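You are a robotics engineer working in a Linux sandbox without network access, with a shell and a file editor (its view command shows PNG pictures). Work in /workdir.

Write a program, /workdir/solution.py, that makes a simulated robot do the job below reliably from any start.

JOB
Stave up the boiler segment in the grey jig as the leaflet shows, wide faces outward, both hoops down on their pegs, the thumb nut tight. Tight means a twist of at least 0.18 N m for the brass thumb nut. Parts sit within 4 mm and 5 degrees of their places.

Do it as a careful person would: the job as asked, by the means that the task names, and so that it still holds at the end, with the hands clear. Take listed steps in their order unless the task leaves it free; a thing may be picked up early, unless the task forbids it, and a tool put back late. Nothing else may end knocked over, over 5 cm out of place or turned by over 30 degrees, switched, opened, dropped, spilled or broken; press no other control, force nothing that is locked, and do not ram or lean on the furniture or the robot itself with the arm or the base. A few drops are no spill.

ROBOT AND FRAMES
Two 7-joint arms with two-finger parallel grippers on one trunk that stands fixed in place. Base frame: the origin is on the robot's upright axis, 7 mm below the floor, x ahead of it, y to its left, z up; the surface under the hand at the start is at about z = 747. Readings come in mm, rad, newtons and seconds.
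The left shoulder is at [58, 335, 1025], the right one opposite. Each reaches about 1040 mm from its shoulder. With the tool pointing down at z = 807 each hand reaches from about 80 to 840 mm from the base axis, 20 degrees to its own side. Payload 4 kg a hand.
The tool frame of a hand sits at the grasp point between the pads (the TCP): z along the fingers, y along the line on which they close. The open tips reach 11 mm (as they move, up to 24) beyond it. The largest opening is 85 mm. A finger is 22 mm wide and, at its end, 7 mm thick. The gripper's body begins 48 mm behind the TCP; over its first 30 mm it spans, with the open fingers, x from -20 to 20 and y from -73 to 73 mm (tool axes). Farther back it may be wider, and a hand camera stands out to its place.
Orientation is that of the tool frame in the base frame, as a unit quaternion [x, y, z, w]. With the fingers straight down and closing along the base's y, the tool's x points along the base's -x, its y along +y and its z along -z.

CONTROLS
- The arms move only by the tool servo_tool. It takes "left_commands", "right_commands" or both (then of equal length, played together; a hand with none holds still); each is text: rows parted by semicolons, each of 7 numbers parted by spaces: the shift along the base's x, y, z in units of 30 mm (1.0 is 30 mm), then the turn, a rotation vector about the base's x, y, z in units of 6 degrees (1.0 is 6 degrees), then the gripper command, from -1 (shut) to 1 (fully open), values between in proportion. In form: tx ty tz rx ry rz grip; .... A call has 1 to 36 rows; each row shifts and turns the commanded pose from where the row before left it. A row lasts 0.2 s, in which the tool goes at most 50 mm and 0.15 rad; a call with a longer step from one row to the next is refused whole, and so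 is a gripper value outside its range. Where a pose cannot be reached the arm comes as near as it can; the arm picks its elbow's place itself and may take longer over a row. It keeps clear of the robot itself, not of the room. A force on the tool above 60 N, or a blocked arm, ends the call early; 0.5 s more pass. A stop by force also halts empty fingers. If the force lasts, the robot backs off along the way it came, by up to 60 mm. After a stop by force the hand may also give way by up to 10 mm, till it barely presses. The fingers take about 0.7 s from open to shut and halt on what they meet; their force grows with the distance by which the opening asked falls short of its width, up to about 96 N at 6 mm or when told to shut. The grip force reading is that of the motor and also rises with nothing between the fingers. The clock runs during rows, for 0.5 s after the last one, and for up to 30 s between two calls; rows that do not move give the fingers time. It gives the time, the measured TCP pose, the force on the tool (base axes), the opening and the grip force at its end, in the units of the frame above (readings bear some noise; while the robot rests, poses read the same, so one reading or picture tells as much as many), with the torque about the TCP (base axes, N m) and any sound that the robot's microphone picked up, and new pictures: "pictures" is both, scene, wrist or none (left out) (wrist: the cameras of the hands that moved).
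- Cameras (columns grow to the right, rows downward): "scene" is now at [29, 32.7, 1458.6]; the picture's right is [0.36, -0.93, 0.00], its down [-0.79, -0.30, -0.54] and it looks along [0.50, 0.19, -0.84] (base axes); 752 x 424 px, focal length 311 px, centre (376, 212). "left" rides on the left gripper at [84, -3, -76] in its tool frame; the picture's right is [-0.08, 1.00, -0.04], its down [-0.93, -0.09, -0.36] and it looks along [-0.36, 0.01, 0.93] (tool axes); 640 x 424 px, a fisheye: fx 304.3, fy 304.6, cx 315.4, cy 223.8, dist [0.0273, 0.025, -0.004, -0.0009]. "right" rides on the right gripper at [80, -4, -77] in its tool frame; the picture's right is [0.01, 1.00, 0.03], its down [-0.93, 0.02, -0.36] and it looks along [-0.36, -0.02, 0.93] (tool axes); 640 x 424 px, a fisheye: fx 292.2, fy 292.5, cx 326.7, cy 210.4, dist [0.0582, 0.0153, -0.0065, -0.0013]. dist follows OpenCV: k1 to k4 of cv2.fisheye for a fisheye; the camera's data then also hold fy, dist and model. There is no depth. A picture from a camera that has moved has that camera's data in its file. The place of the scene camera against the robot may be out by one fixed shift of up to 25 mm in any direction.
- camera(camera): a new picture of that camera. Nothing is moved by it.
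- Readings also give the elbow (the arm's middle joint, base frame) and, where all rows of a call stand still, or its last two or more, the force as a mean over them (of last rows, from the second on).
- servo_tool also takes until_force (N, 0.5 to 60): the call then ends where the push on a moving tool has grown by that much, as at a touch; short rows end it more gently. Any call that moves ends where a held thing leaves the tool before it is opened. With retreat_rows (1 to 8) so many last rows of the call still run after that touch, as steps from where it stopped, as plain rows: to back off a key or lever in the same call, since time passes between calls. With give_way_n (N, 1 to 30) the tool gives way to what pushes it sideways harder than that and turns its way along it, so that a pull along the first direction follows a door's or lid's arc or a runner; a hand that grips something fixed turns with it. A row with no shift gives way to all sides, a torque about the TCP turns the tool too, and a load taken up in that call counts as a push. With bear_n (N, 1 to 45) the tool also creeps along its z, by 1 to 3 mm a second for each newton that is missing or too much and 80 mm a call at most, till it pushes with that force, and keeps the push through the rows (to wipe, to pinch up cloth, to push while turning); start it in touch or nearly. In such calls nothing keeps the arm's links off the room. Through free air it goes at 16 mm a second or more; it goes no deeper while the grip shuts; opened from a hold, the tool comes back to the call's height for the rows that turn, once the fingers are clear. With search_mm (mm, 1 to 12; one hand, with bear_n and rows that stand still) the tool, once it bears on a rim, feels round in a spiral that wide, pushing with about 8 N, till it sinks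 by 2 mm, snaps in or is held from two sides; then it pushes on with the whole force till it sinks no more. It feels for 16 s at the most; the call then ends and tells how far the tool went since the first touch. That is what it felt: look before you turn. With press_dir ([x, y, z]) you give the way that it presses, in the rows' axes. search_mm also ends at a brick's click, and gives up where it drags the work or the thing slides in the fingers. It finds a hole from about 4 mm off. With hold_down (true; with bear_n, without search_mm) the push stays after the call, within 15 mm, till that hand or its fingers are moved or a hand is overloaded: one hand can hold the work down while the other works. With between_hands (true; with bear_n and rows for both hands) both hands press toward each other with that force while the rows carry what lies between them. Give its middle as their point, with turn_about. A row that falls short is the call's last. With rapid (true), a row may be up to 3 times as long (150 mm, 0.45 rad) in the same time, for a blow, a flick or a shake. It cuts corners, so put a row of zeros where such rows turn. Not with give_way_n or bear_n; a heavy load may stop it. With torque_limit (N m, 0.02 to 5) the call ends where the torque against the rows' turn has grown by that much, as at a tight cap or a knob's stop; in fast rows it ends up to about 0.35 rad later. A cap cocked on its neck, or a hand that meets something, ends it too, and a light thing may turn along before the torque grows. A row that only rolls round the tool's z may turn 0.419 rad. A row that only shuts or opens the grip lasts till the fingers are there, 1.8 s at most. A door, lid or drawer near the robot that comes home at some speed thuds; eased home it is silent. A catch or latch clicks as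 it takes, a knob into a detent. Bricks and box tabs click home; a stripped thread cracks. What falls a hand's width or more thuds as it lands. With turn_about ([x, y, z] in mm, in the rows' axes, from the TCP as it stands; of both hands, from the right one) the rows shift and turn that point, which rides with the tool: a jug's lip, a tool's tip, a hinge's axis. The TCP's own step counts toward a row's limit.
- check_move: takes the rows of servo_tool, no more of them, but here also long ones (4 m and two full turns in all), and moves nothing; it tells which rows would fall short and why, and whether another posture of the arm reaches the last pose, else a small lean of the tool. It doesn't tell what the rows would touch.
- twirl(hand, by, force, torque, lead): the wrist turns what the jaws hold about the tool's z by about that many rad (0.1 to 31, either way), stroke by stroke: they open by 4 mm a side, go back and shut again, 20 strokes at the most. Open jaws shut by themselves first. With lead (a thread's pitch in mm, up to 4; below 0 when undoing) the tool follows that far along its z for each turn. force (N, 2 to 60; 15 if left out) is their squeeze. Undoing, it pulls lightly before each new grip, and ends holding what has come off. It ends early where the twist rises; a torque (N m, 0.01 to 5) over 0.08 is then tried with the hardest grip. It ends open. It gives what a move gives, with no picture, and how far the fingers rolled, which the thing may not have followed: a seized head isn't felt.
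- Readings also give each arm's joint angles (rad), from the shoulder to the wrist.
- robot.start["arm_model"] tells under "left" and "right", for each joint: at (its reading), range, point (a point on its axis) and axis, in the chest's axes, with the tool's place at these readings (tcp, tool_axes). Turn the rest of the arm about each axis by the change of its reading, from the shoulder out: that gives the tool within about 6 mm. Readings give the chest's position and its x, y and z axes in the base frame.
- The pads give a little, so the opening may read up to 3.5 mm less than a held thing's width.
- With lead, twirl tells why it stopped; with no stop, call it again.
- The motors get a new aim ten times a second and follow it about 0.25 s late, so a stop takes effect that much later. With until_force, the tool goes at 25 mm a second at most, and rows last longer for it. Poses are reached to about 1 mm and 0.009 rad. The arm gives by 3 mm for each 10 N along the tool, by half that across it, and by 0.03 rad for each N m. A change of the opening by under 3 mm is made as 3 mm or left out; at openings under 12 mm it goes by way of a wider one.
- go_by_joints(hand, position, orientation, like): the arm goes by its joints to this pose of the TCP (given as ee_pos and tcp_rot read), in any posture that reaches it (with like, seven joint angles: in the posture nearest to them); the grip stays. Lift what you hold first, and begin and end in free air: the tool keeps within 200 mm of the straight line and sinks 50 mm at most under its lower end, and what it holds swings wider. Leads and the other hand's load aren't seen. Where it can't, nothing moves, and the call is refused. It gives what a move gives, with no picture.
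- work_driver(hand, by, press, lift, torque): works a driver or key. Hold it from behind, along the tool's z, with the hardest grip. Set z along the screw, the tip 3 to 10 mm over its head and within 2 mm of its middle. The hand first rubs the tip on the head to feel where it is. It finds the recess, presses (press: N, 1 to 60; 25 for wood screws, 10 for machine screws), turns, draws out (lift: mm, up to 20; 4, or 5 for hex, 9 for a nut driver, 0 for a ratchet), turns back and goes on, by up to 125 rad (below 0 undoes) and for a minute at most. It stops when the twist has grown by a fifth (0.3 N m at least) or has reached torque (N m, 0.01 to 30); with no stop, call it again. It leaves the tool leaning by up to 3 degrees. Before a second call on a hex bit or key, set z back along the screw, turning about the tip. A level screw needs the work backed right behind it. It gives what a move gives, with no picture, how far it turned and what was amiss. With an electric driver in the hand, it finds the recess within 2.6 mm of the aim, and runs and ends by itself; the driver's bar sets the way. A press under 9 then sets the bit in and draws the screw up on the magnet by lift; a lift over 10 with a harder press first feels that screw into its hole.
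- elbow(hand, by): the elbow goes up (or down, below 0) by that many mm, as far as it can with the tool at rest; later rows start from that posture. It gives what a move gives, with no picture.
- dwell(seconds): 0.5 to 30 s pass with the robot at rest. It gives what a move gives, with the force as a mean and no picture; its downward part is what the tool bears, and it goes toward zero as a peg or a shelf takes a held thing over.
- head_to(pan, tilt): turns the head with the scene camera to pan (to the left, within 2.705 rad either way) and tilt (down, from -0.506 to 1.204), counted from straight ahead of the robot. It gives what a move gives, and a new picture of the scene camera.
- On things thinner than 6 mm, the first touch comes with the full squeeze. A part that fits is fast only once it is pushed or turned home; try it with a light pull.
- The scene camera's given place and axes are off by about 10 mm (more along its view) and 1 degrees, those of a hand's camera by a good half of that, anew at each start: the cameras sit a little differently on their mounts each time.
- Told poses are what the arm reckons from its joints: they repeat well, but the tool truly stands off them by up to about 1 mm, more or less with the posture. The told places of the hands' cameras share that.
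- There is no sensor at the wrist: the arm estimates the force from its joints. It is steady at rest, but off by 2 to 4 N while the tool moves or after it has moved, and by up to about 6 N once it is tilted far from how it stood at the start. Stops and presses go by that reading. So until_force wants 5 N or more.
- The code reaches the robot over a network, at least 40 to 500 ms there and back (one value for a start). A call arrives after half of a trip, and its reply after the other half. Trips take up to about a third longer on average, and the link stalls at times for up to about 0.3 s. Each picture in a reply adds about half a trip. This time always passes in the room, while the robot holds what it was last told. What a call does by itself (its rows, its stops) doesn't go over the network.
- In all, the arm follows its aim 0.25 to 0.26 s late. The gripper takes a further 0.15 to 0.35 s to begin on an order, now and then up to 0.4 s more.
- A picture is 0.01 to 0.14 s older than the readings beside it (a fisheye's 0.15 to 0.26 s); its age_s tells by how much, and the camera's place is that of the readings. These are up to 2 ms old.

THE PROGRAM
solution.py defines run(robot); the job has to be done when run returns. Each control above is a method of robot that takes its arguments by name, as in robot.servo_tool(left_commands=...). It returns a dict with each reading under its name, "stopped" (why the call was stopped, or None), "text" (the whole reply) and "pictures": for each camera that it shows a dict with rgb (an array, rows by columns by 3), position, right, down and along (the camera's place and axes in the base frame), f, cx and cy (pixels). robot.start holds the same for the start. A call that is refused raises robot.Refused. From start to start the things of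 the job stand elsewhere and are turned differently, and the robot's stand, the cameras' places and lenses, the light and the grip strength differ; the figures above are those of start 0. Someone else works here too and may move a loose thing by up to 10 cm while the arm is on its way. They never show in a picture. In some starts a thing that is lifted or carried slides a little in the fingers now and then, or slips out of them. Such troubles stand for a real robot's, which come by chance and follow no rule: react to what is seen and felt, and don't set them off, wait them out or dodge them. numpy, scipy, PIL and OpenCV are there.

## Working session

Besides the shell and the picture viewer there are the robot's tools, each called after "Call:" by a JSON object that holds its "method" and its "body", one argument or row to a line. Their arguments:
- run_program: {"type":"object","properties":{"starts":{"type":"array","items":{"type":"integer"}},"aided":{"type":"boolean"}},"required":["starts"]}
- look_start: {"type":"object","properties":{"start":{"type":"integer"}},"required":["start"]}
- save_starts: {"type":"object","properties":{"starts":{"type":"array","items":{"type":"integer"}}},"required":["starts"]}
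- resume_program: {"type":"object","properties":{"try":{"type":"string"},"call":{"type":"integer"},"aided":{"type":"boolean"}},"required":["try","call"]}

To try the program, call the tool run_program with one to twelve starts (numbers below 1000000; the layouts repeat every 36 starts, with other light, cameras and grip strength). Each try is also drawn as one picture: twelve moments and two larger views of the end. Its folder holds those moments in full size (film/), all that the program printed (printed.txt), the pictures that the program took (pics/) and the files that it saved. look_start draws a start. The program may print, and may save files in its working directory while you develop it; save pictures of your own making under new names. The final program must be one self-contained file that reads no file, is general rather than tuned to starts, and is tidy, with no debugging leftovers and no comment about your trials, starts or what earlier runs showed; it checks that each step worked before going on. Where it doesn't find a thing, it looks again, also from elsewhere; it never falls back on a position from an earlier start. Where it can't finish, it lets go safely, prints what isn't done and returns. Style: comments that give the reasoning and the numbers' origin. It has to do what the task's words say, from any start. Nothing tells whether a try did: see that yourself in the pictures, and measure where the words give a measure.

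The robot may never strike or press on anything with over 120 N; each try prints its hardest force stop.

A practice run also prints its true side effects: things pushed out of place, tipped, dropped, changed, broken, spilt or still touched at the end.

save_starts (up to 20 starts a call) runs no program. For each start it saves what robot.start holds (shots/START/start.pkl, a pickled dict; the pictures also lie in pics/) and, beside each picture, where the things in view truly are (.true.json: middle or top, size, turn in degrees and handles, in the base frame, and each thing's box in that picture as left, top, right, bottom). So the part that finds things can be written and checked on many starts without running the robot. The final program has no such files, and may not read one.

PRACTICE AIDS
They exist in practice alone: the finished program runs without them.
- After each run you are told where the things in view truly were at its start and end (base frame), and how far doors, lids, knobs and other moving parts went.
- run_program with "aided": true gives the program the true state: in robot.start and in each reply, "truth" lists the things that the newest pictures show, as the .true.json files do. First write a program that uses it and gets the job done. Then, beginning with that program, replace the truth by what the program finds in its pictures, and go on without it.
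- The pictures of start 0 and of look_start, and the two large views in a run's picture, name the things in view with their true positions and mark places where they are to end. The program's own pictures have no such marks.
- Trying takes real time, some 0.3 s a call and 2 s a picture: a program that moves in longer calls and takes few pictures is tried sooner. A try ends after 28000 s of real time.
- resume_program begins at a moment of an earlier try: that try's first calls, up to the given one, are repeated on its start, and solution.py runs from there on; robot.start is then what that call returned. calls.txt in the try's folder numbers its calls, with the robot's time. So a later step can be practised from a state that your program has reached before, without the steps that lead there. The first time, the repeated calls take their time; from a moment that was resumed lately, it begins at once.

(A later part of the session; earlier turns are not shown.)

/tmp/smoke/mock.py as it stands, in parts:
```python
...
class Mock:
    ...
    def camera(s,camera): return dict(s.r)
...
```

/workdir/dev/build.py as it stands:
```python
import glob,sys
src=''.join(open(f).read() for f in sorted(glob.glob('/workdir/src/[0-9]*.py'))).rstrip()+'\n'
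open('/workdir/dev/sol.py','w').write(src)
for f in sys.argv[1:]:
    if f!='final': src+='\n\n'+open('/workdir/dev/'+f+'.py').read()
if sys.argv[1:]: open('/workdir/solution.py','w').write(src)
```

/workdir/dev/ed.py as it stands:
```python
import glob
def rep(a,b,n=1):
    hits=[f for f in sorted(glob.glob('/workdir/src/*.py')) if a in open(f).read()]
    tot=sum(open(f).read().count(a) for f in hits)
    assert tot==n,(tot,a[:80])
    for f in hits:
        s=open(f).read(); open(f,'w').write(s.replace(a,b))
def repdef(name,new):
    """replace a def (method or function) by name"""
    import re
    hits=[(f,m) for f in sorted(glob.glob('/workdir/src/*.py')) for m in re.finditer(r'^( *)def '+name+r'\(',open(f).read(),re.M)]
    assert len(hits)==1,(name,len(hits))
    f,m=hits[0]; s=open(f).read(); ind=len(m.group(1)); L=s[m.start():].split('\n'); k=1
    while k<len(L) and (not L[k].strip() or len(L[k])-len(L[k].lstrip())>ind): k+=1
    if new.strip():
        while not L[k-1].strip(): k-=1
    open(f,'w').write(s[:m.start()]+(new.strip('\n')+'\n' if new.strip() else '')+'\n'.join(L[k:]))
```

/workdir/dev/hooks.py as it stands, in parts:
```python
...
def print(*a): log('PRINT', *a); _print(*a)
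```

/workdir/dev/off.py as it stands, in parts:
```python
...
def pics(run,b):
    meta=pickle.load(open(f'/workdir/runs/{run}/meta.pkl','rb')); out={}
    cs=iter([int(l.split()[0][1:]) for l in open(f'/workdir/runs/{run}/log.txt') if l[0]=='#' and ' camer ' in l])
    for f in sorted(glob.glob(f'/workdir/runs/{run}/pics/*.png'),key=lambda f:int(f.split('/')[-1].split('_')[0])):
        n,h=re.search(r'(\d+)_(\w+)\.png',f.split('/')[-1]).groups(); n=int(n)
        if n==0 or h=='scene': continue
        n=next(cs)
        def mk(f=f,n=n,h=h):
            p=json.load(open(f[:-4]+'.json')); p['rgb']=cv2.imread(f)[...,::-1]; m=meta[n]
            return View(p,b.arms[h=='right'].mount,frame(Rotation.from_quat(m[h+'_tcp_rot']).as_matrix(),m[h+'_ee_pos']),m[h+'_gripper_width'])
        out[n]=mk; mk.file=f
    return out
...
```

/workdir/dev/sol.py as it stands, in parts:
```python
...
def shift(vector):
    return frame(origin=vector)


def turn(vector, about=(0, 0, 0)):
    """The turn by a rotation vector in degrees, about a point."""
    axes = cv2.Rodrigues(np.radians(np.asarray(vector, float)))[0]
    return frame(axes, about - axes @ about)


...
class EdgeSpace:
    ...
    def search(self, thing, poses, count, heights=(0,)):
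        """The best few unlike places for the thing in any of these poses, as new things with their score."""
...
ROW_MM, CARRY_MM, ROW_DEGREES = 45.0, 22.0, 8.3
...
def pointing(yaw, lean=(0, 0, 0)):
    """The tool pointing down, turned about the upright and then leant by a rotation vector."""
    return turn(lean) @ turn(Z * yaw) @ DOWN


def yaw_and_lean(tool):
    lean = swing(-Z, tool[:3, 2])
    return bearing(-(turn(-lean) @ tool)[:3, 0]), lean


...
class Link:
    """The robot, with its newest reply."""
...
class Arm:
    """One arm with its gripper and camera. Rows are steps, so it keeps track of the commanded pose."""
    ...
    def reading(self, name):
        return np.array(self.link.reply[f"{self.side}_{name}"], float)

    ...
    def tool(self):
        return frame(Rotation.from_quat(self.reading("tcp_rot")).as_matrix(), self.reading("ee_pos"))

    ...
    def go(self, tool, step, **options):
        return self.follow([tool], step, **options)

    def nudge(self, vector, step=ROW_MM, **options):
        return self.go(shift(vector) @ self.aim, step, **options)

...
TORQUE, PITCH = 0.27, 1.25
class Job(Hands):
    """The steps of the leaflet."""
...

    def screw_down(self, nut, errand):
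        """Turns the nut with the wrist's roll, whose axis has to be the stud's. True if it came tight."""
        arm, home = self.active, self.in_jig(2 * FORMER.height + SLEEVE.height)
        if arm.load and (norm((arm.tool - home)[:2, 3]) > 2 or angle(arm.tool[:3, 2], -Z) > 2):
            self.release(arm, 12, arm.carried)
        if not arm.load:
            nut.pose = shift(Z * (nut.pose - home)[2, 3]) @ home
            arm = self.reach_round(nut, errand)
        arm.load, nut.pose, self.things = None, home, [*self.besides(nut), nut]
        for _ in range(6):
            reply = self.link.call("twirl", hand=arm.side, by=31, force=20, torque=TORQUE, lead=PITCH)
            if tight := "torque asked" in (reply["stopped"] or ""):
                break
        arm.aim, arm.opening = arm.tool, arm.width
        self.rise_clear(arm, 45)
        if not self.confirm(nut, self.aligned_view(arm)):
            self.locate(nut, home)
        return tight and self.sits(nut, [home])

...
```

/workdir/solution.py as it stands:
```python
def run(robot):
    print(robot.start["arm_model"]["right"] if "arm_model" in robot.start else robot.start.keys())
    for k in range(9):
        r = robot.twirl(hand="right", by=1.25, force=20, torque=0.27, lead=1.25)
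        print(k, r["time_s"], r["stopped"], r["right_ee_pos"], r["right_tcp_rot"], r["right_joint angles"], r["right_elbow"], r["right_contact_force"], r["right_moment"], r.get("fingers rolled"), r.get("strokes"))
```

```bash
cd /workdir; cat > dev/probe_head.py <<'EOF'
import numpy as np
from scipy.spatial.transform import Rotation
T0 = [None]
def show(robot, r, tag, side="right"):
    c = robot.camera(camera=side)
    T = c.get("truth") or []
    T = T["things"] if isinstance(T, dict) else T
    q = r[side + "_tcp_rot"]
    def tr(n): return [round(x["turn"] if "turn" in x else x.get("yaw", 0)) for x in T if n in x["name"]]
    nut = [x["centre"][2] for x in T if "nut" in x["name"]]
    extra = [l for l in r["text"].split("\n") if l and not l.startswith(("time_s", "left_", "right_", "chest", "head pan"))]
    print(tag, "%.1fs" % (r["time_s"] - (T0[0] or r["time_s"])), r[side + "_ee_pos"], "yaw %.0f" % np.degrees(2 * np.arctan2(q[1], q[0])), "j3,7", r[side + "_joint angles"][2], r[side + "_joint angles"][6],
          "Mz", r[side + "_moment"][2], "w", r[side + "_gripper_width"], "| nut", nut, tr("nut"), "former", tr("former"), "hoop", tr("hoop"), "st", sum(tr("stave")) % 30, len(tr("stave")), "|", extra)
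    T0[0] = c["time_s"]
    return T
EOF
cat dev/probe_head.py > solution.py; cat >> solution.py <<'EOF'
def run(robot):
    T = show(robot, robot.start, "s"); print(T[0])
    for k in range(9):
        show(robot, robot.twirl(hand="right", by=1.25, force=20, torque=0.27, lead=1.25), k)
EOF
```

```text
(no output)
```

Call:
{"method": "resume_program", "body": {
  "try": "034_start171",
  "call": 425,
  "aided": true
}}

```text
start 171: the program crashed; ended at 1000 s after 1 calls; force stops 0; side effects: bs nut is still touched; picture: runs/037_start171/film.png
truly, at the start (base frame, mm): bossed former middle [549.0, 134.0, 750.0], turned 62.0 degrees; bossed former middle [386.0, 10.0, 750.0], turned -138.0 degrees; long spacer sleeve middle [656.0, 251.0, 763.0], turned 59.0 degrees; bevelled stave middle [716.0, 134.0, 785.0], turned -140.0 degrees; bevelled stave middle [690.0, 112.0, 785.0], turned -140.0 degrees; bevelled stave middle [664.0, 90.0, 785.0], turned -140.0 degrees; bevelled stave middle [743.0, 102.0, 785.0], turned -140.0 degrees; bevelled stave middle [717.0, 80.0, 785.0], turned -140.0 degrees; bevelled stave middle [691.0, 57.0, 785.0], turned -140.0 degrees; bevelled stave middle [444.0, -95.0, 785.0], turned -140.0 degrees; bevelled stave middle [418.0, -118.0, 785.0], turned -140.0 degrees; bevelled stave middle [391.0, -140.0, 785.0], turned -140.0 degrees; bevelled stave middle [471.0, -128.0, 785.0], turned -140.0 degrees; bevelled stave middle [445.0, -150.0, 785.0], turned -140.0 degrees; bevelled stave middle [419.0, -172.0, 785.0], turned -140.0 degrees; clamping hoop middle [780.0, 35.0, 744.0], turned -127.0 degrees
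truly, at the end (base frame, mm): bossed former middle [574.0, -26.0, 840.0], turned -110.0 degrees; bevelled stave middle [588.0, 12.0, 795.0], turned 160.0 degrees; bevelled stave middle [605.0, 0.0, 795.0], turned 130.0 degrees; bevelled stave middle [547.0, 5.0, 795.0], turned -140.0 degrees; bevelled stave middle [613.0, -41.0, 795.0], turned 69.0 degrees; bevelled stave middle [567.0, 14.0, 795.0], turned -170.0 degrees; bevelled stave middle [615.0, -19.0, 795.0], turned 101.0 degrees; bevelled stave middle [601.0, -58.0, 795.0], turned 41.0 degrees; bevelled stave middle [542.0, -54.0, 795.0], turned -49.0 degrees; bevelled stave middle [535.0, -13.0, 795.0], turned -109.0 degrees; bevelled stave middle [533.0, -35.0, 795.0], turned -78.0 degrees; clamping hoop middle [574.0, -26.0, 786.0], turned -49.0 degrees; clamping hoop middle [574.0, -27.0, 813.0], turned -140.0 degrees; brass thumb nut middle [574.0, -27.0, 868.0], turned 46.0 degrees; filler wax stick middle [730.0, 218.0, 762.0], turned -115.0 degrees; boiler segment leaflet middle [874.0, -200.0, 873.0], turned -132.0 degrees
s 0.0s [574.9, -25.9, 886.1] yaw 70 j3,7 -1.302 0.101 Mz -0.11 w 32.4 | nut [868.0] [46] former [-110] hoop [-49, -140] st 15 10 | ["right joints allow a turn about the tool's z of: [4.189, -2.967]", "stopped in row 8 (right hand): the force on the tool changed by as much as was asked; the commanded pose now lies on the row's line, as far along as the tool got"]
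Traceback (most recent call last):
  File "solution.py", line 17, in run
    T = show(robot, robot.start, "s"); print(T[0])
  File "solution.py", line 14, in show
    T0[0] = c["time_s"]
            ~^^^^^^^^^^
KeyError: 'time_s'
```

```bash
cd /workdir; sed -i 's/T0\[0\] = c\["time_s"\]/T0[0] = r["time_s"]/' dev/probe_head.py; cat dev/probe_head.py > solution.py; cat >> solution.py <<'EOF'
def run(robot):
    show(robot, robot.start, "s")
    for k, by in enumerate((4.0, 0.63, 0.63, 0.63, 31)):
        show(robot, robot.twirl(hand="right", by=by, force=20, torque=0.27, lead=1.25), k)
EOF
```

```text
(no output)
```

Call:
{"method": "resume_program", "body": {
  "try": "034_start171",
  "call": 425,
  "aided": true
}}

```text
start 171: the program ran to its end; ended at 1131 s after 11 calls; force stops 0; side effects: the hand isn't clear of bs former; picture: runs/038_start171/film.png
truly, at the start (base frame, mm): bossed former middle [549.0, 134.0, 750.0], turned 62.0 degrees; bossed former middle [386.0, 10.0, 750.0], turned -138.0 degrees; long spacer sleeve middle [656.0, 251.0, 763.0], turned 59.0 degrees; bevelled stave middle [716.0, 134.0, 785.0], turned -140.0 degrees; bevelled stave middle [690.0, 112.0, 785.0], turned -140.0 degrees; bevelled stave middle [664.0, 90.0, 785.0], turned -140.0 degrees; bevelled stave middle [743.0, 102.0, 785.0], turned -140.0 degrees; bevelled stave middle [717.0, 80.0, 785.0], turned -140.0 degrees; bevelled stave middle [691.0, 57.0, 785.0], turned -140.0 degrees; bevelled stave middle [444.0, -95.0, 785.0], turned -140.0 degrees; bevelled stave middle [418.0, -118.0, 785.0], turned -140.0 degrees; bevelled stave middle [391.0, -140.0, 785.0], turned -140.0 degrees; bevelled stave middle [471.0, -128.0, 785.0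], turned -140.0 degrees; bevelled stave middle [445.0, -150.0, 785.0], turned -140.0 degrees; bevelled stave middle [419.0, -172.0, 785.0], turned -140.0 degrees; clamping hoop middle [780.0, 35.0, 744.0], turned -127.0 degrees
truly, at the end (base frame, mm): bossed former middle [574.0, -26.0, 840.0], turned -110.0 degrees; bevelled stave middle [588.0, 12.0, 795.0], turned 160.0 degrees; bevelled stave middle [547.0, 5.0, 795.0], turned -140.0 degrees; bevelled stave middle [613.0, -41.0, 795.0], turned 69.0 degrees; bevelled stave middle [567.0, 14.0, 795.0], turned -170.0 degrees; bevelled stave middle [601.0, -58.0, 795.0], turned 41.0 degrees; bevelled stave middle [560.0, -66.0, 795.0], turned -21.0 degrees; bevelled stave middle [542.0, -54.0, 795.0], turned -49.0 degrees; bevelled stave middle [535.0, -13.0, 795.0], turned -109.0 degrees; bevelled stave middle [582.0, -68.0, 795.0], turned 10.0 degrees; bevelled stave middle [533.0, -35.0, 795.0], turned -78.0 degrees; clamping hoop middle [574.0, -26.0, 786.0], turned -49.0 degrees; clamping hoop middle [574.0, -27.0, 813.0], turned -140.0 degrees; brass thumb nut middle [574.0, -27.0, 864.0], turned 38.0 degrees; filler wax stick middle [730.0, 218.0, 762.0], turned -115.0 degrees; boiler segment leaflet middle [874.0, -200.0, 873.0], turned -132.0 degrees
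s 0.0s [574.9, -25.9, 886.1] yaw 70 j3,7 -1.302 0.101 Mz -0.11 w 32.4 | nut [868.0] [46] former [-110] hoop [-49, -140] st 15 10 | ["right joints allow a turn about the tool's z of: [4.189, -2.967]", "stopped in row 8 (right hand): the force on the tool changed by as much as was asked; the commanded pose now lies on the row's line, as far along as the tool got"]
0 24.7s [574.0, -25.9, 886.2] yaw 175 j3,7 1.766 -3.063 Mz -0.16 w 48.0 | nut [867.0] [176] former [-110] hoop [-49, -140] st 14 10 | ['fingers rolled: 3.997', 'strokes: 3']
1 14.3s [574.6, -27.2, 886.5] yaw 200 j3,7 1.424 -2.695 Mz -0.24 w 48.0 | nut [867.0] [139] former [-110] hoop [-49, -140] st 23 11 | ['fingers rolled: 0.628', 'strokes: 1']
2 14.3s [574.3, -27.6, 886.8] yaw 225 j3,7 1.145 -2.351 Mz -0.23 w 48.0 | nut [867.0] [103] former [-110] hoop [-49, -140] st 24 11 | ['fingers rolled: 0.628', 'strokes: 1']
3 14.2s [574.5, -27.5, 887.0] yaw 234 j3,7 0.97 -2.271 Mz -0.21 w 48.5 | nut [866.0] [67] former [-110] hoop [-49, -140] st 14 10 | ['fingers rolled: 0.628', 'strokes: 1']
4 62.9s [575.1, -27.3, 885.6] yaw 204 j3,7 0.682 -2.902 Mz -0.22 w 47.5 | nut [864.0] [38] former [-110] hoop [-49, -140] st 13 10 | ['fingers rolled: 13.09', 'strokes: 5']
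```

```bash
cd /workdir/dev; grep -h twirl ../runs/0*/log.txt | grep -o "stopped.*" | sed 's/[0-9.]\+/N/g' | sort | uniq -c; cat > /tmp/t.py <<'EOF'
from ed import *
rep('''    def screw_down(self, nut, errand):
''','''    def turn_nut(self, arm, height):
        """Turns the nut stroke by stroke, with the tool at this height. True if it came tight.

        In one long twirl the wrist runs into its stop, and the elbow then swings round and may take the
        hand off the nut. So a stroke ends halfway to the stop, and the open hand is rolled back after it."""
        hold = shift(np.r_[arm.tool[:2, 3], height])
        # The 7 mm of thread take about 15 strokes.
        for _ in range(30):
            room = max(0.5, 1.5 - arm.outward * arm.reading("joint angles")[-1])
            stopped = self.link.call("twirl", hand=arm.side, by=room, force=20, torque=TORQUE, lead=PITCH)["stopped"]
            arm.aim, arm.opening = arm.tool, arm.width
            if stopped:
                return "torque asked" in stopped
            arm.go(hold @ pointing(yaw_and_lean(arm.tool)[0] + 140), ROW_MM, rest=1)
        return False

    def screw_down(self, nut, errand):
''')
rep('''        for _ in range(6):
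            reply = self.link.call("twirl", hand=arm.side, by=31, force=20, torque=TORQUE, lead=PITCH)
            if tight := "torque asked" in (reply["stopped"] or ""):
                break
        arm.aim, arm.opening = arm.tool, arm.width
''','''        tight = self.turn_nut(arm, (home @ errand.grips[0].pose)[2, 3])
''')
EOF
python3 - < /tmp/t.py; python3 build.py final; cd ..; cat dev/probe_head.py >> solution.py; cat >> solution.py <<'EOF'
def run(robot):
    link = Link(robot); link.call("camera", camera="right")
    arm = Arm(link, "right"); job = Job.__new__(Job); job.link = link
    c0 = Link.call
    def call(self, control, **k):
        r = c0(self, control, **k)
        if control == "twirl": show(robot, r, "tw %.1f" % k["by"])
        return r
    Link.call = call
    print(job.turn_nut(arm, arm.tool[2, 3] - 7))
    arm.go(arm.aim @ turn(Z * -30), 45, rest=1)
    print(job.turn_nut(arm, arm.tool[2, 3]))
    arm.nudge(Z * 60)
EOF
```

```text
      1 stopped: the grip shut on nothing
     79 stopped: the twist at the wrist rose to the torque asked for
```

Call:
{"method": "resume_program", "body": {
  "try": "034_start171",
  "call": 425,
  "aided": true
}}

```text
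start 171: the program ran to its end; ended at 1218 s after 46 calls; force stops 0; side effects: none; picture: runs/039_start171/film.png
truly, at the start (base frame, mm): bossed former middle [549.0, 134.0, 750.0], turned 62.0 degrees; bossed former middle [386.0, 10.0, 750.0], turned -138.0 degrees; long spacer sleeve middle [656.0, 251.0, 763.0], turned 59.0 degrees; bevelled stave middle [716.0, 134.0, 785.0], turned -140.0 degrees; bevelled stave middle [690.0, 112.0, 785.0], turned -140.0 degrees; bevelled stave middle [664.0, 90.0, 785.0], turned -140.0 degrees; bevelled stave middle [743.0, 102.0, 785.0], turned -140.0 degrees; bevelled stave middle [717.0, 80.0, 785.0], turned -140.0 degrees; bevelled stave middle [691.0, 57.0, 785.0], turned -140.0 degrees; bevelled stave middle [444.0, -95.0, 785.0], turned -140.0 degrees; bevelled stave middle [418.0, -118.0, 785.0], turned -140.0 degrees; bevelled stave middle [391.0, -140.0, 785.0], turned -140.0 degrees; bevelled stave middle [471.0, -128.0, 785.0], turned -140.0 degrees; bevelled stave middle [445.0, -150.0, 785.0], turned -140.0 degrees; bevelled stave middle [419.0, -172.0, 785.0], turned -140.0 degrees; clamping hoop middle [780.0, 35.0, 744.0], turned -127.0 degrees
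truly, at the end (base frame, mm): bossed former middle [574.0, -26.0, 840.0], turned -110.0 degrees; bevelled stave middle [588.0, 12.0, 795.0], turned 160.0 degrees; bevelled stave middle [605.0, 0.0, 795.0], turned 130.0 degrees; bevelled stave middle [547.0, 5.0, 795.0], turned -140.0 degrees; bevelled stave middle [613.0, -41.0, 795.0], turned 69.0 degrees; bevelled stave middle [567.0, 14.0, 795.0], turned -170.0 degrees; bevelled stave middle [615.0, -19.0, 795.0], turned 101.0 degrees; bevelled stave middle [601.0, -58.0, 795.0], turned 41.0 degrees; bevelled stave middle [560.0, -66.0, 795.0], turned -21.0 degrees; bevelled stave middle [542.0, -54.0, 795.0], turned -49.0 degrees; bevelled stave middle [535.0, -13.0, 795.0], turned -109.0 degrees; bevelled stave middle [582.0, -68.0, 795.0], turned 10.0 degrees; bevelled stave middle [533.0, -35.0, 795.0], turned -78.0 degrees; clamping hoop middle [574.0, -26.0, 786.0], turned -49.0 degrees; clamping hoop middle [574.0, -27.0, 813.0], turned -140.0 degrees; brass thumb nut middle [574.0, -27.0, 861.0], turned 1.0 degrees
140] st 4 12 | ['fingers rolled: 2.531', 'strokes: 2']
tw 2.6 15.0s [575.9, -27.9, 878.0] yaw -36 j3,7 0.068 -1.117 Mz -0.16 w 47.5 | nut [866.0] [20] former [-110] hoop [-49, -140] st 4 12 | ['fingers rolled: 2.601', 'strokes: 2']
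tw 2.5 14.4s [575.9, -27.8, 880.2] yaw -41 j3,7 0.155 -1.161 Mz -0.24 w 47.5 | nut [866.0] [-125] former [-110] hoop [-49, -140] st 4 12 | ['fingers rolled: 2.531', 'strokes: 2']
tw 2.5 14.3s [576.0, -27.8, 877.9] yaw -43 j3,7 0.173 -1.183 Mz -0.13 w 47.3 | nut [865.0] [93] former [-110] hoop [-49, -140] st 4 12 | ['fingers rolled: 2.478', 'strokes: 2']
tw 2.5 14.2s [576.3, -28.0, 879.7] yaw -44 j3,7 0.18 -1.19 Mz -0.26 w 48.0 | nut [865.0] [-48] former [-110] hoop [-49, -140] st 4 12 | ['fingers rolled: 2.461', 'strokes: 2']
tw 2.4 14.3s [575.9, -28.0, 879.4] yaw -44 j3,7 0.188 -1.196 Mz -0.22 w 47.5 | nut [864.0] [172] former [-110] hoop [-49, -140] st 4 12 | ['fingers rolled: 2.443', 'strokes: 2']
tw 2.4 14.3s [575.2, -27.2, 878.7] yaw -44 j3,7 0.195 -1.194 Mz -0.24 w 47.3 | nut [864.0] [32] former [-110] hoop [-49, -140] st 4 12 | ['fingers rolled: 2.443', 'strokes: 2']
tw 2.5 14.2s [576.0, -28.2, 879.0] yaw -44 j3,7 0.199 -1.199 Mz -0.26 w 48.0 | nut [863.0] [-109] former [-110] hoop [-49, -140] st 4 12 | ['fingers rolled: 2.443', 'strokes: 2']
tw 2.4 14.2s [575.4, -27.7, 878.0] yaw -45 j3,7 0.204 -1.201 Mz -0.33 w 48.0 | nut [863.0] [111] former [-110] hoop [-49, -140] st 4 12 | ['fingers rolled: 2.443', 'strokes: 2']
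tw 2.4 14.5s [575.7, -27.6, 879.7] yaw -44 j3,7 0.204 -1.194 Mz -0.21 w 47.3 | nut [862.0] [-29] former [-110] hoop [-49, -140] st 4 12 | ['fingers rolled: 2.443', 'strokes: 2']
tw 2.5 14.3s [575.5, -27.7, 879.3] yaw -45 j3,7 0.206 -1.199 Mz -0.16 w 48.0 | nut [862.0] [-170] former [-110] hoop [-49, -140] st 4 12 | ['fingers rolled: 2.443', 'strokes: 2']
tw 2.4 14.2s [575.4, -27.9, 879.5] yaw -44 j3,7 0.206 -1.194 Mz -0.18 w 48.0 | nut [862.0] [51] former [-110] hoop [-49, -140] st 4 12 | ['fingers rolled: 2.443', 'strokes: 2']
tw 2.4 20.3s [574.7, -27.0, 879.5] yaw 85 j3,7 -0.325 0.778 Mz -0.29 w 46.8 | nut [861.0] [0] former [-110] hoop [-49, -140] st 25 11 | ['fingers rolled: 0.716', 'strokes: 2', 'stopped: the twist at the wrist rose to the torque asked for']
True
tw 2.7 15.2s [574.7, -26.9, 879.6] yaw 112 j3,7 -0.435 1.201 Mz -0.1 w 47.5 | nut [861.0] [1] former [-110] hoop [-49, -140] st 24 11 | ['fingers rolled: 0.035', 'strokes: 2', 'stopped: the twist at the wrist rose to the torque asked for']
True
```

```bash
cd /workdir/dev; python3 build.py hooks; python3 lint.py; tail -3 ../solution.py | cut -c1-120
```

```text
unused local edges eye
undefined set()
self? set()
_wrap(Job, 'straighten', None, lambda s, t, seat: log('STRAIGHTEN', round(bearing(apply(inverse(s.top), seat[:3, 3]))) %
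_print = print
def print(*a): log('PRINT', *a); _print(*a)
```

Call:
{"method": "run_program", "body": {
  "starts": [162,166,173,172,86,107]
}}

```text
start 162: the program ran to its end; ended at 1268 s after 522 calls; force stops 0; side effects: none; picture: runs/040_start162/film.png
truly, at the start (base frame, mm): bossed former middle [577.0, 37.0, 753.0], turned -152.0 degrees; bossed former middle [363.0, -166.0, 753.0], turned 136.0 degrees; long spacer sleeve middle [614.0, -74.0, 767.0], turned -78.0 degrees; bevelled stave middle [698.0, 10.0, 790.0], turned -142.0 degrees; bevelled stave middle [670.0, -12.0, 790.0], turned -142.0 degrees; bevelled stave middle [642.0, -34.0, 790.0], turned -142.0 degrees; bevelled stave middle [725.0, -24.0, 790.0], turned -142.0 degrees; bevelled stave middle [697.0, -47.0, 790.0], turned -142.0 degrees; bevelled stave middle [669.0, -69.0, 790.0], turned -142.0 degrees; bevelled stave middle [419.0, -211.0, 790.0], turned -142.0 degrees; bevelled stave middle [391.0, -233.0, 790.0], turned -142.0 degrees; bevelled stave middle [363.0, -256.0, 790.0], turned -142.0 degrees; bevelled stave middle [446.0, -245.0, 790.0], turned -142.0 degrees; bevelled stave middle [418.0, -268.0, 790.0], turned -142.0 degrees; bevelled stave middle [390.0, -290.0, 790.0], turned -142.0 degrees; clamping hoop middle [766.0, -119.0, 747.0], turned -152.0 degrees
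truly, at the end (base frame, mm): bossed former middle [551.0, -147.0, 847.0], turned 107.0 degrees; bevelled stave middle [567.0, -108.0, 800.0], turned 159.0 degrees; bevelled stave middle [545.0, -105.0, 800.0], turned -172.0 degrees; bevelled stave middle [524.0, -114.0, 800.0], turned -142.0 degrees; bevelled stave middle [577.0, -182.0, 800.0], turned 38.0 degrees; bevelled stave middle [508.0, -153.0, 800.0], turned -82.0 degrees; bevelled stave middle [511.0, -131.0, 800.0], turned -112.0 degrees; bevelled stave middle [594.0, -142.0, 800.0], turned 98.0 degrees; bevelled stave middle [591.0, -164.0, 800.0], turned 69.0 degrees; bevelled stave middle [585.0, -121.0, 800.0], turned 129.0 degrees; bevelled stave middle [517.0, -175.0, 800.0], turned -52.0 degrees; bevelled stave middle [557.0, -191.0, 800.0], turned 8.0 degrees; bevelled stave middle [535.0, -188.0, 800.0], turned -21.0 degrees; clamping hoop middle [551.0, -148.0, 791.0], turned -50.0 degrees; clamping hoop middle [551.0, -147.0, 819.0], turned -142.0 degrees; brass thumb nut middle [550.0, -148.0, 869.0], turned -146.0 degrees

start 166: the program ran to its end; ended at 1132 s after 469 calls; force stops 0; side effects: none; picture: runs/040_start166/film.png
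truly, at the start (base frame, mm): bossed former middle [648.0, 328.0, 755.0], turned 112.0 degrees; bossed former middle [382.0, 18.0, 755.0], turned 75.0 degrees; long spacer sleeve middle [631.0, -41.0, 768.0], turned 148.0 degrees; bevelled stave middle [708.0, 290.0, 790.0], turned -131.0 degrees; bevelled stave middle [686.0, 265.0, 790.0], turned -131.0 degrees; bevelled stave middle [664.0, 240.0, 790.0], turned -131.0 degrees; bevelled stave middle [739.0, 263.0, 790.0], turned -131.0 degrees; bevelled stave middle [717.0, 238.0, 790.0], turned -131.0 degrees; bevelled stave middle [695.0, 213.0, 790.0], turned -131.0 degrees; bevelled stave middle [475.0, 21.0, 790.0], turned -131.0 degrees; bevelled stave middle [453.0, -4.0, 790.0], turned -131.0 degrees; bevelled stave middle [431.0, -30.0, 790.0], turned -131.0 degrees; bevelled stave middle [506.0, -6.0, 790.0], turned -131.0 degrees; bevelled stave middle [484.0, -31.0, 790.0], turned -131.0 degrees; bevelled stave middle [462.0, -56.0, 790.0], turned -131.0 degrees; clamping hoop middle [793.0, 85.0, 750.0], turned -147.0 degrees
truly, at the end (base frame, mm): bossed former middle [593.0, 111.0, 843.0], turned 111.0 degrees; bevelled stave middle [631.0, 123.0, 799.0], turned 109.0 degrees; bevelled stave middle [563.0, 137.0, 799.0], turned -131.0 degrees; bevelled stave middle [632.0, 103.0, 799.0], turned 79.0 degrees; bevelled stave middle [602.0, 150.0, 799.0], turned 167.0 degrees; bevelled stave middle [581.0, 149.0, 799.0], turned -163.0 degrees; bevelled stave middle [620.0, 140.0, 799.0], turned 138.0 degrees; bevelled stave middle [623.0, 84.0, 799.0], turned 49.0 degrees; bevelled stave middle [607.0, 72.0, 799.0], turned 20.0 degrees; bevelled stave middle [586.0, 71.0, 799.0], turned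 -11.0 degrees; bevelled stave middle [553.0, 117.0, 799.0], turned -100.0 degrees; bevelled stave middle [567.0, 80.0, 799.0], turned -41.0 degrees; bevelled stave middle [555.0, 97.0, 799.0], turned -70.0 degrees; clamping hoop middle [593.0, 111.0, 817.0], turned -130.0 degrees; clamping hoop middle [593.0, 111.0, 791.0], turned 140.0 degrees; brass thumb nut middle [593.0, 110.0, 863.0], turned -155.0 degrees

start 173: the program ran to its end; ended at 1364 s after 490 calls; force stops 0; side effects: none; picture: runs/040_start173/film.png
truly, at the start (base frame, mm): bossed former middle [684.0, 346.0, 759.0], turned 122.0 degrees; bossed former middle [413.0, 65.0, 759.0], turned -177.0 degrees; long spacer sleeve middle [566.0, 278.0, 772.0], turned -35.0 degrees; bevelled stave middle [742.0, 301.0, 793.0], turned -131.0 degrees; bevelled stave middle [720.0, 276.0, 793.0], turned -131.0 degrees; bevelled stave middle [698.0, 250.0, 793.0], turned -131.0 degrees; bevelled stave middle [773.0, 274.0, 793.0], turned -131.0 degrees; bevelled stave middle [751.0, 248.0, 793.0], turned -131.0 degrees; bevelled stave middle [729.0, 223.0, 793.0], turned -131.0 degrees; bevelled stave middle [507.0, 34.0, 793.0], turned -131.0 degrees; bevelled stave middle [485.0, 9.0, 793.0], turned -131.0 degrees; bevelled stave middle [462.0, -17.0, 793.0], turned -131.0 degrees; bevelled stave middle [538.0, 7.0, 793.0], turned -131.0 degrees; bevelled stave middle [515.0, -19.0, 793.0], turned -131.0 degrees; bevelled stave middle [493.0, -44.0, 793.0], turned -131.0 degrees; clamping hoop middle [837.0, 201.0, 753.0], turned -149.0 degrees
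truly, at the end (base frame, mm): bossed former middle [626.0, 122.0, 846.0], turned -126.0 degrees; bevelled stave middle [664.0, 135.0, 802.0], turned 109.0 degrees; bevelled stave middle [634.0, 161.0, 802.0], turned 169.0 degrees; bevelled stave middle [595.0, 149.0, 802.0], turned -132.0 degrees; bevelled stave middle [665.0, 114.0, 802.0], turned 79.0 degrees; bevelled stave middle [613.0, 160.0, 802.0], turned -162.0 degrees; bevelled stave middle [652.0, 152.0, 802.0], turned 139.0 degrees; bevelled stave middle [656.0, 95.0, 802.0], turned 49.0 degrees; bevelled stave middle [586.0, 130.0, 802.0], turned -101.0 degrees; bevelled stave middle [599.0, 91.0, 802.0], turned -42.0 degrees; bevelled stave middle [587.0, 108.0, 802.0], turned -71.0 degrees; bevelled stave middle [639.0, 84.0, 802.0], turned 18.0 degrees; bevelled stave middle [618.0, 82.0, 802.0], turned -11.0 degrees; clamping hoop middle [625.0, 122.0, 821.0], turned -131.0 degrees; clamping hoop middle [625.0, 121.0, 794.0], turned 139.0 degrees; brass thumb nut middle [625.0, 122.0, 867.0], turned 113.0 degrees

start 172: the program ran to its end; ended at 1341 s after 483 calls; force stops 0; side effects: none; picture: runs/040_start172/film.png
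truly, at the start (base frame, mm): bossed former middle [521.0, 201.0, 743.0], turned 166.0 degrees; bossed former middle [488.0, -140.0, 743.0], turned -111.0 degrees; long spacer sleeve middle [499.0, -12.0, 757.0], turned 45.0 degrees; bevelled stave middle [627.0, 220.0, 780.0], turned -93.0 degrees; bevelled stave middle [625.0, 185.0, 780.0], turned -93.0 degrees; bevelled stave middle [623.0, 149.0, 780.0], turned -93.0 degrees; bevelled stave middle [670.0, 218.0, 780.0], turned -93.0 degrees; bevelled stave middle [668.0, 182.0, 780.0], turned -93.0 degrees; bevelled stave middle [666.0, 146.0, 780.0], turned -93.0 degrees; bevelled stave middle [607.0, -135.0, 780.0], turned -93.0 degrees; bevelled stave middle [605.0, -171.0, 780.0], turned -93.0 degrees; bevelled stave middle [603.0, -207.0, 780.0], turned -93.0 degrees; bevelled stave middle [650.0, -138.0, 780.0], turned -93.0 degrees; bevelled stave middle [648.0, -173.0, 780.0], turned -93.0 degrees; bevelled stave middle [646.0, -209.0, 780.0], turned -93.0 degrees; clamping hoop middle [745.0, 177.0, 737.0], turned -79.0 degrees
truly, at the end (base frame, mm): bossed former middle [647.0, 5.0, 837.0], turned 137.0 degrees; bevelled stave middle [610.0, 29.0, 790.0], turned -123.0 degrees; bevelled stave middle [628.0, 44.0, 790.0], turned -154.0 degrees; bevelled stave middle [666.0, -34.0, 790.0], turned 27.0 degrees; bevelled stave middle [650.0, 48.0, 790.0], turned 176.0 degrees; bevelled stave middle [671.0, 41.0, 790.0], turned 146.0 degrees; bevelled stave middle [685.0, 23.0, 790.0], turned 116.0 degrees; bevelled stave middle [608.0, -14.0, 790.0], turned -63.0 degrees; bevelled stave middle [644.0, -38.0, 790.0], turned -3.0 degrees; bevelled stave middle [690.0, 2.0, 790.0], turned 86.0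 degrees; bevelled stave middle [603.0, 7.0, 790.0], turned -93.0 degrees; bevelled stave middle [623.0, -31.0, 790.0], turned -33.0 degrees; bevelled stave middle [683.0, -19.0, 790.0], turned 56.0 degrees; clamping hoop middle [647.0, 6.0, 781.0], turned -3.0 degrees; clamping hoop middle [646.0, 5.0, 809.0], turned 87.0 degrees; brass thumb nut middle [647.0, 5.0, 859.0], turned 40.0 degrees

start 86: the program ran to its end; ended at 1089 s after 461 calls; force stops 0; side effects: none; picture: runs/040_start86/film.png
truly, at the start (base frame, mm): bossed former middle [514.0, 75.0, 742.0], turned -46.0 degrees; bossed former middle [396.0, -75.0, 742.0], turned -20.0 degrees; long spacer sleeve middle [449.0, 12.0, 755.0], turned -135.0 degrees; bevelled stave middle [739.0, 137.0, 777.0], turned -136.0 degrees; bevelled stave middle [715.0, 114.0, 777.0], turned -136.0 degrees; bevelled stave middle [690.0, 90.0, 777.0], turned -136.0 degrees; bevelled stave middle [768.0, 108.0, 777.0], turned -136.0 degrees; bevelled stave middle [743.0, 84.0, 777.0], turned -136.0 degrees; bevelled stave middle [719.0, 61.0, 777.0], turned -136.0 degrees; bevelled stave middle [483.0, -110.0, 777.0], turned -136.0 degrees; bevelled stave middle [459.0, -134.0, 777.0], turned -136.0 degrees; bevelled stave middle [434.0, -157.0, 777.0], turned -136.0 degrees; bevelled stave middle [512.0, -140.0, 777.0], turned -136.0 degrees; bevelled stave middle [487.0, -163.0, 777.0], turned -136.0 degrees; bevelled stave middle [463.0, -187.0, 777.0], turned -136.0 degrees; clamping hoop middle [800.0, 22.0, 737.0], turned -141.0 degrees
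truly, at the end (base frame, mm): bossed former middle [608.0, -32.0, 830.0], turned -52.0 degrees; bevelled stave middle [598.0, 8.0, 786.0], turned -166.0 degrees; bevelled stave middle [637.0, -3.0, 786.0], turned 134.0 degrees; bevelled stave middle [579.0, -3.0, 786.0], turned -136.0 degrees; bevelled stave middle [647.0, -42.0, 786.0], turned 75.0 degrees; bevelled stave middle [619.0, 7.0, 786.0], turned 164.0 degrees; bevelled stave middle [647.0, -21.0, 786.0], turned 105.0 degrees; bevelled stave middle [637.0, -60.0, 786.0], turned 46.0 degrees; bevelled stave middle [618.0, -72.0, 786.0], turned 14.0 degrees; bevelled stave middle [569.0, -20.0, 786.0], turned -106.0 degrees; bevelled stave middle [569.0, -41.0, 786.0], turned -75.0 degrees; bevelled stave middle [579.0, -61.0, 786.0], turned -46.0 degrees; bevelled stave middle [597.0, -71.0, 786.0], turned -16.0 degrees; clamping hoop middle [608.0, -32.0, 778.0], turned 133.0 degrees; clamping hoop middle [608.0, -32.0, 804.0], turned -137.0 degrees; brass thumb nut middle [608.0, -32.0, 851.0], turned -18.0 degrees

start 107: the program ran to its end; ended at 1156 s after 500 calls; force stops 0; side effects: none; picture: runs/040_start107/film.png
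truly, at the start (base frame, mm): bossed former middle [646.0, 246.0, 746.0], turned -8.0 degrees; bossed former middle [406.0, -29.0, 746.0], turned -90.0 degrees; long spacer sleeve middle [643.0, 141.0, 760.0], turned -56.0 degrees; bevelled stave middle [735.0, 155.0, 783.0], turned -134.0 degrees; bevelled stave middle [710.0, 129.0, 783.0], turned -134.0 degrees; bevelled stave middle [685.0, 103.0, 783.0], turned -134.0 degrees; bevelled stave middle [767.0, 125.0, 783.0], turned -134.0 degrees; bevelled stave middle [742.0, 99.0, 783.0], turned -134.0 degrees; bevelled stave middle [717.0, 73.0, 783.0], turned -134.0 degrees; bevelled stave middle [488.0, -101.0, 783.0], turned -134.0 degrees; bevelled stave middle [463.0, -127.0, 783.0], turned -134.0 degrees; bevelled stave middle [438.0, -153.0, 783.0], turned -134.0 degrees; bevelled stave middle [519.0, -132.0, 783.0], turned -134.0 degrees; bevelled stave middle [494.0, -157.0, 783.0], turned -134.0 degrees; bevelled stave middle [470.0, -183.0, 783.0], turned -134.0 degrees; clamping hoop middle [826.0, 31.0, 740.0], turned -118.0 degrees
truly, at the end (base frame, mm): bossed former middle [610.0, -21.0, 840.0], turned -114.0 degrees; long spacer sleeve middle [610.0, -21.0, 800.0], turned -63.0 degrees; bevelled stave middle [598.0, 21.0, 793.0], turned -164.0 degrees; bevelled stave middle [639.0, 10.0, 793.0], turned 137.0 degrees; bevelled stave middle [579.0, 9.0, 793.0], turned -134.0 degrees; bevelled stave middle [620.0, 21.0, 793.0], turned 166.0 degrees; bevelled stave middle [652.0, -31.0, 793.0], turned 76.0 degrees; bevelled stave middle [651.0, -9.0, 793.0], turned 106.0 degrees; bevelled stave middle [622.0, -63.0, 793.0], turned 16.0 degrees; bevelled stave middle [599.0, -63.0, 793.0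], turned -14.0 degrees; bevelled stave middle [568.0, -33.0, 793.0], turned -74.0 degrees; bevelled stave middle [580.0, -52.0, 793.0], turned -45.0 degrees; bevelled stave middle [640.0, -52.0, 793.0], turned 46.0 degrees; bevelled stave middle [568.0, -11.0, 793.0], turned -104.0 degrees; clamping hoop middle [610.0, -21.0, 813.0], turned -133.0 degrees; clamping hoop middle [611.0, -21.0, 786.0], turned -44.0 degrees
```

```bash
cd /workdir/dev; ./sm 040 | sed -E 's/( tw[0-9.]+){6,} / tw... /' | cut -c1-200; for d in ../runs/040_*; do echo -n "$(basename $d): "; grep twirl $d/log.txt | python3 -c "
import sys,re
L=sys.stdin.read().strip().split('\n'); J=[eval(re.search(r' j (\[.*?\])',l).group(1)) for l in L]
print(len(L),'strokes; j7',min(j[6] for j in J),max(j[6] for j in J),'j3',min(j[2] for j in J),max(j[2] for j in J),L[-1][-60:])"; done
```

```text
== 040_start107 1156.1 s cpu 73.340 ring0.68 ring0.57 ring0.57
#47 sleev l15 c0.79 h0.51 low(0.1,0.8,74.9) FEEL[0.0, 0.6, -26.0]
  LOST sleeve [-0. 0. 115.]
  I sleeve 0.7 > 0.66 [-0.4 -0.1 66.1] z [-0.0 0. 1. ] 
#292 stave l0 c0.66 h t-0.2 low(-0.5,0.1,0.6) c0.95
  I stave 0.0 > 0.68 [1.3 -42.7 59.3] z [0.0 -0.0 1. ] 
#327 forme r0 c0.75 h0.56 low(-0.6,-0.4,11.2) FEEL[0.2, 0.1, -0.1] low(-0.8,-0.5,0.3) c0.68
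#350 hoop r10 c0.77 h0.63 low(-0.6,-0.5,59.2) h0.62 z109 press(4.8,3.9) z53 press(0.9,1.8) z51
#413 hoop r20 c0.76 h0.6(0.4,-0.1,-3.3,0.1,-0.8,-0) low(0.4,0.3,30.5) h0.58 z109 press(1.5,1) z79
#456 thumb r0 c0.68 h0.39 (put_nut touch) tw... tw0.03! c0.7
== 040_start162 1267.5 s cpu 85.733 ring0.68 ring0.70 ring0.72 ring0.72
#158 stave r16 RELAY(-100,-135,0) c0.6 h (set_down touch)
  I stave 0.0 > 0.69 [-98.7 -133.8 45.7] z [0. 0. 1.] 
#299 stave r0 c0.9 h t0.1 low(-0.1,0.6,0.6) c0.83
  STRAIGHTEN 270 [-0. -3.4 92.4]
  I stave 0.0 > 0.72 [-0.5 -43.5 59.8] z [-0.0 0. 1. ] 
#410 hoop r0 c0.05
  LOST hoop [165. 118. 7.]
#478 thumb l0 c0.64 h0.38 (put_nut touch) tw... tw1.86! c0.71
== 040_start166 1132.2 s cpu 76.130 ring0.70 ring0.70 ring0.70
#118 stave l8 c0.54 h t8.8 low(-0.2,-0.2,0.6) c0.75
#271 stave l0 c0.59 h t0.4 low(0.1,3.4,11.7) FEEL[-2.1, -0.2, -11.0] low(0.9,0.8,0.5) c0.84
#362 hoop l30 c0.08
  LOST hoop [-112. 168. 7.]
#429 thumb l0 c0.7 h0.43 (put_nut touch) tw... tw1.06! c0.77
== 040_start172 1340.5 s cpu 77.623 ring0.70 ring0.68 ring0.68
#365 hoop r0 c0.71 (attempt SLIP)
  LOST hoop [199. 122. 91.]
#441 thumb l0 c0.69 h0.41 (put_nut touch) tw... tw1.86! c0.75
== 040_start173 1363.6 s cpu 71.718 ring0.70 ring0.70 ring0.70
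#156 stave l24 c0.62 h t15.5 low(-0.5,-0.5,0.8) c0.71
#271 stave l0 c0.7 h t-0.3 low(-0.6,1.5,11.1) FEEL[-1.4, 1.0, -0.2] low(-0.4,0.9,11.1) h t0.3 low(0.2,0.6,0.3) c1.0
#309 forme l0 c0.03
  LOST former [182. -121. 12.]
  I former 0.61 > 0.61 [244.3 -139.1 12.5] z [-0. 0.0 1. ] 
#333 forme l1 c0.63 h0.53 low(0.3,1.1,9.2) FEEL[-0.2, -0.4, -0.7] low(0.2,1.4,7.9) FEEL[0.2, 0.4, 0.1] low(0.3,1.4,8.5) FEEL[-0.6, -0.7, -0.3] low(-0,1.4,8.3) FEEL[0.3, -0.9, -0.8] h0.54 low(0.2,0.1,0
#452 thumb l0 c0.68 h0.43 (put_nut touch) tw... tw1.88! c0.77
== 040_start86 1089.4 s cpu 57.491 ring0.70 ring0.68 ring0.68
#272 stave l6 c0.9 h t0.1 low(-0.1,1.2,0.5) c0.98
  I stave 0.0 > 0.72 [20.4 -34.7 56. ] z [0. -0.0 1. ] 
#307 forme r0 c0.74 h0.57 low(-0.2,1,7.2) FEEL[-0.3, 0.0, -1.2] low(0.9,0.6,-0.8) c0.71
#414 thumb l0 c0.78 h0.45 (put_nut touch) tw... tw0.54! c0.81
040_start107: 16 strokes; j7 -1.3 0.8 j3 -0.3 0.2 stopped: the twist at the wrist rose to the torque asked for
040_start162: 15 strokes; j7 0.3 2.0 j3 -0.8 -0.1 stopped: the twist at the wrist rose to the torque asked for
040_start166: 14 strokes; j7 -0.0 1.4 j3 -0.8 -0.1 stopped: the twist at the wrist rose to the torque asked for
040_start172: 15 strokes; j7 0.0 1.9 j3 -0.9 -0.1 stopped: the twist at the wrist rose to the torque asked for
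040_start173: 13 strokes; j7 0.3 1.4 j3 -0.7 -0.1 stopped: the twist at the wrist rose to the torque asked for
040_start86: 17 strokes; j7 -0.8 1.5 j3 -2.1 -1.7 stopped: the twist at the wrist rose to the torque asked for
```

```bash
cd /workdir/dev; cat > /workdir/dev/strip.py <<'EOF'
"""strip.py out run first last step [cols]: contact sheet of a try's hand pictures"""
import sys,glob,os,cv2,numpy as np
out,run=sys.argv[1:3]; a,b,st=map(int,sys.argv[3:6]); cols=int(sys.argv[6]) if len(sys.argv)>6 else 5
P=sorted((int(os.path.basename(p).split('_')[0]),p) for p in glob.glob(f'/workdir/runs/{run}/pics/*.png'))
ims=[]
for n,p in [x for x in P if a<=x[0]<=b][::st]:
    im=cv2.resize(cv2.imread(p)[20:380,110:530],(315,270),interpolation=cv2.INTER_AREA); cv2.putText(im,str(n),(4,16),0,.55,(0,255,255),2); ims.append(im)
ims+=[ims[0]*0]*(-len(ims)%cols); cv2.imwrite(out,np.vstack([np.hstack(ims[i:i+cols]) for i in range(0,len(ims),cols)]))
EOF
awk '{printf "%s", ($4=="camera"?"C":$4=="twirl"?"T":$4=="go_by_joints"?"J":".")} NR%100==0 {print " " NR " " $2}' ../runs/034_start173/calls.txt; echo; ls ../runs/034_start173/pics | grep png | sed 's/_.*//' | sed -n 15,60p | tr '\n' ' '
```

```text
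JJ.C.C.C.C.C...C.C.C.C.C.C.C..C.C.C.....C.....C.C.....C.....C.C.........C.C.C.C.C.C.C.C.C.C.C.C.C.C. 100 303.2
C.C.C.C.C.C.C.C.C.C.C.C.C.C.C.C.C.C.C.C.C.C.C.C.C.C.C.C.C.C.C.C.C.C.C.C.C.C.C.....C..........C.C.... 200 597.3
.....C.C.C.C.C.C.C.C.C.C.C.C.C.C.C.C.C.C.C.C.C.C.C.C.C.C.C.C.C.C.C.C.C.C.C.C.C.C.C.C.C.C.C.C.C.C.C.C 300 920.9
.C.....C..........C.C.....C..........C.C.....C..........C.C.....C............C.C.....C..........C.C. 400 1155.2
.....C..........C.C.....C..........C.C.....C..........C.C.....C..........C.C...C.C.C.C.C.C.C.C.C.C.C 500 1400.1
......C........C.C.C.C.C.......C........C.C.C.C.C.....C..........C..C......C.......C.C.C.C.C........ 600 1633.4
C.C.C.C.C.C.C.C.C.C.C......C........C.C.C.C..C.C.C.C.C.C.C.C.C.C.C......C........C.C.C.C.C.........C 700 1902.2
.C.C.C.C.C.C.C.C.C.C......C........C.C.C.C.C.....C...........C............C..C.C.C.C........C.C.C.C. 800 2175.7
C.C.C.C.C.C.C.....C.....C..C.C.C.C.....C...C....C.C.C.C.............C.C.C.C.C.....C...C....C.C.C.C.. 900 2431.7
...........C.C.C.C.C.....C..TTT.C.
038 042 045 048 055 063 066 073 080 083 094 096 099 101 103 105 108 110 112 115 117 119 122 124 127 129 131 134 136 138 140 143 145 148 150 152 154 157 159 161 164 166 168 170 173 175 
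```

```bash
cd /workdir/dev; python3 strip.py /tmp/v/a.png 034_start173 83 119 1 4; python3 strip.py /tmp/v/b.png 034_start173 205 260 1 5
```

```text
(no output)
```

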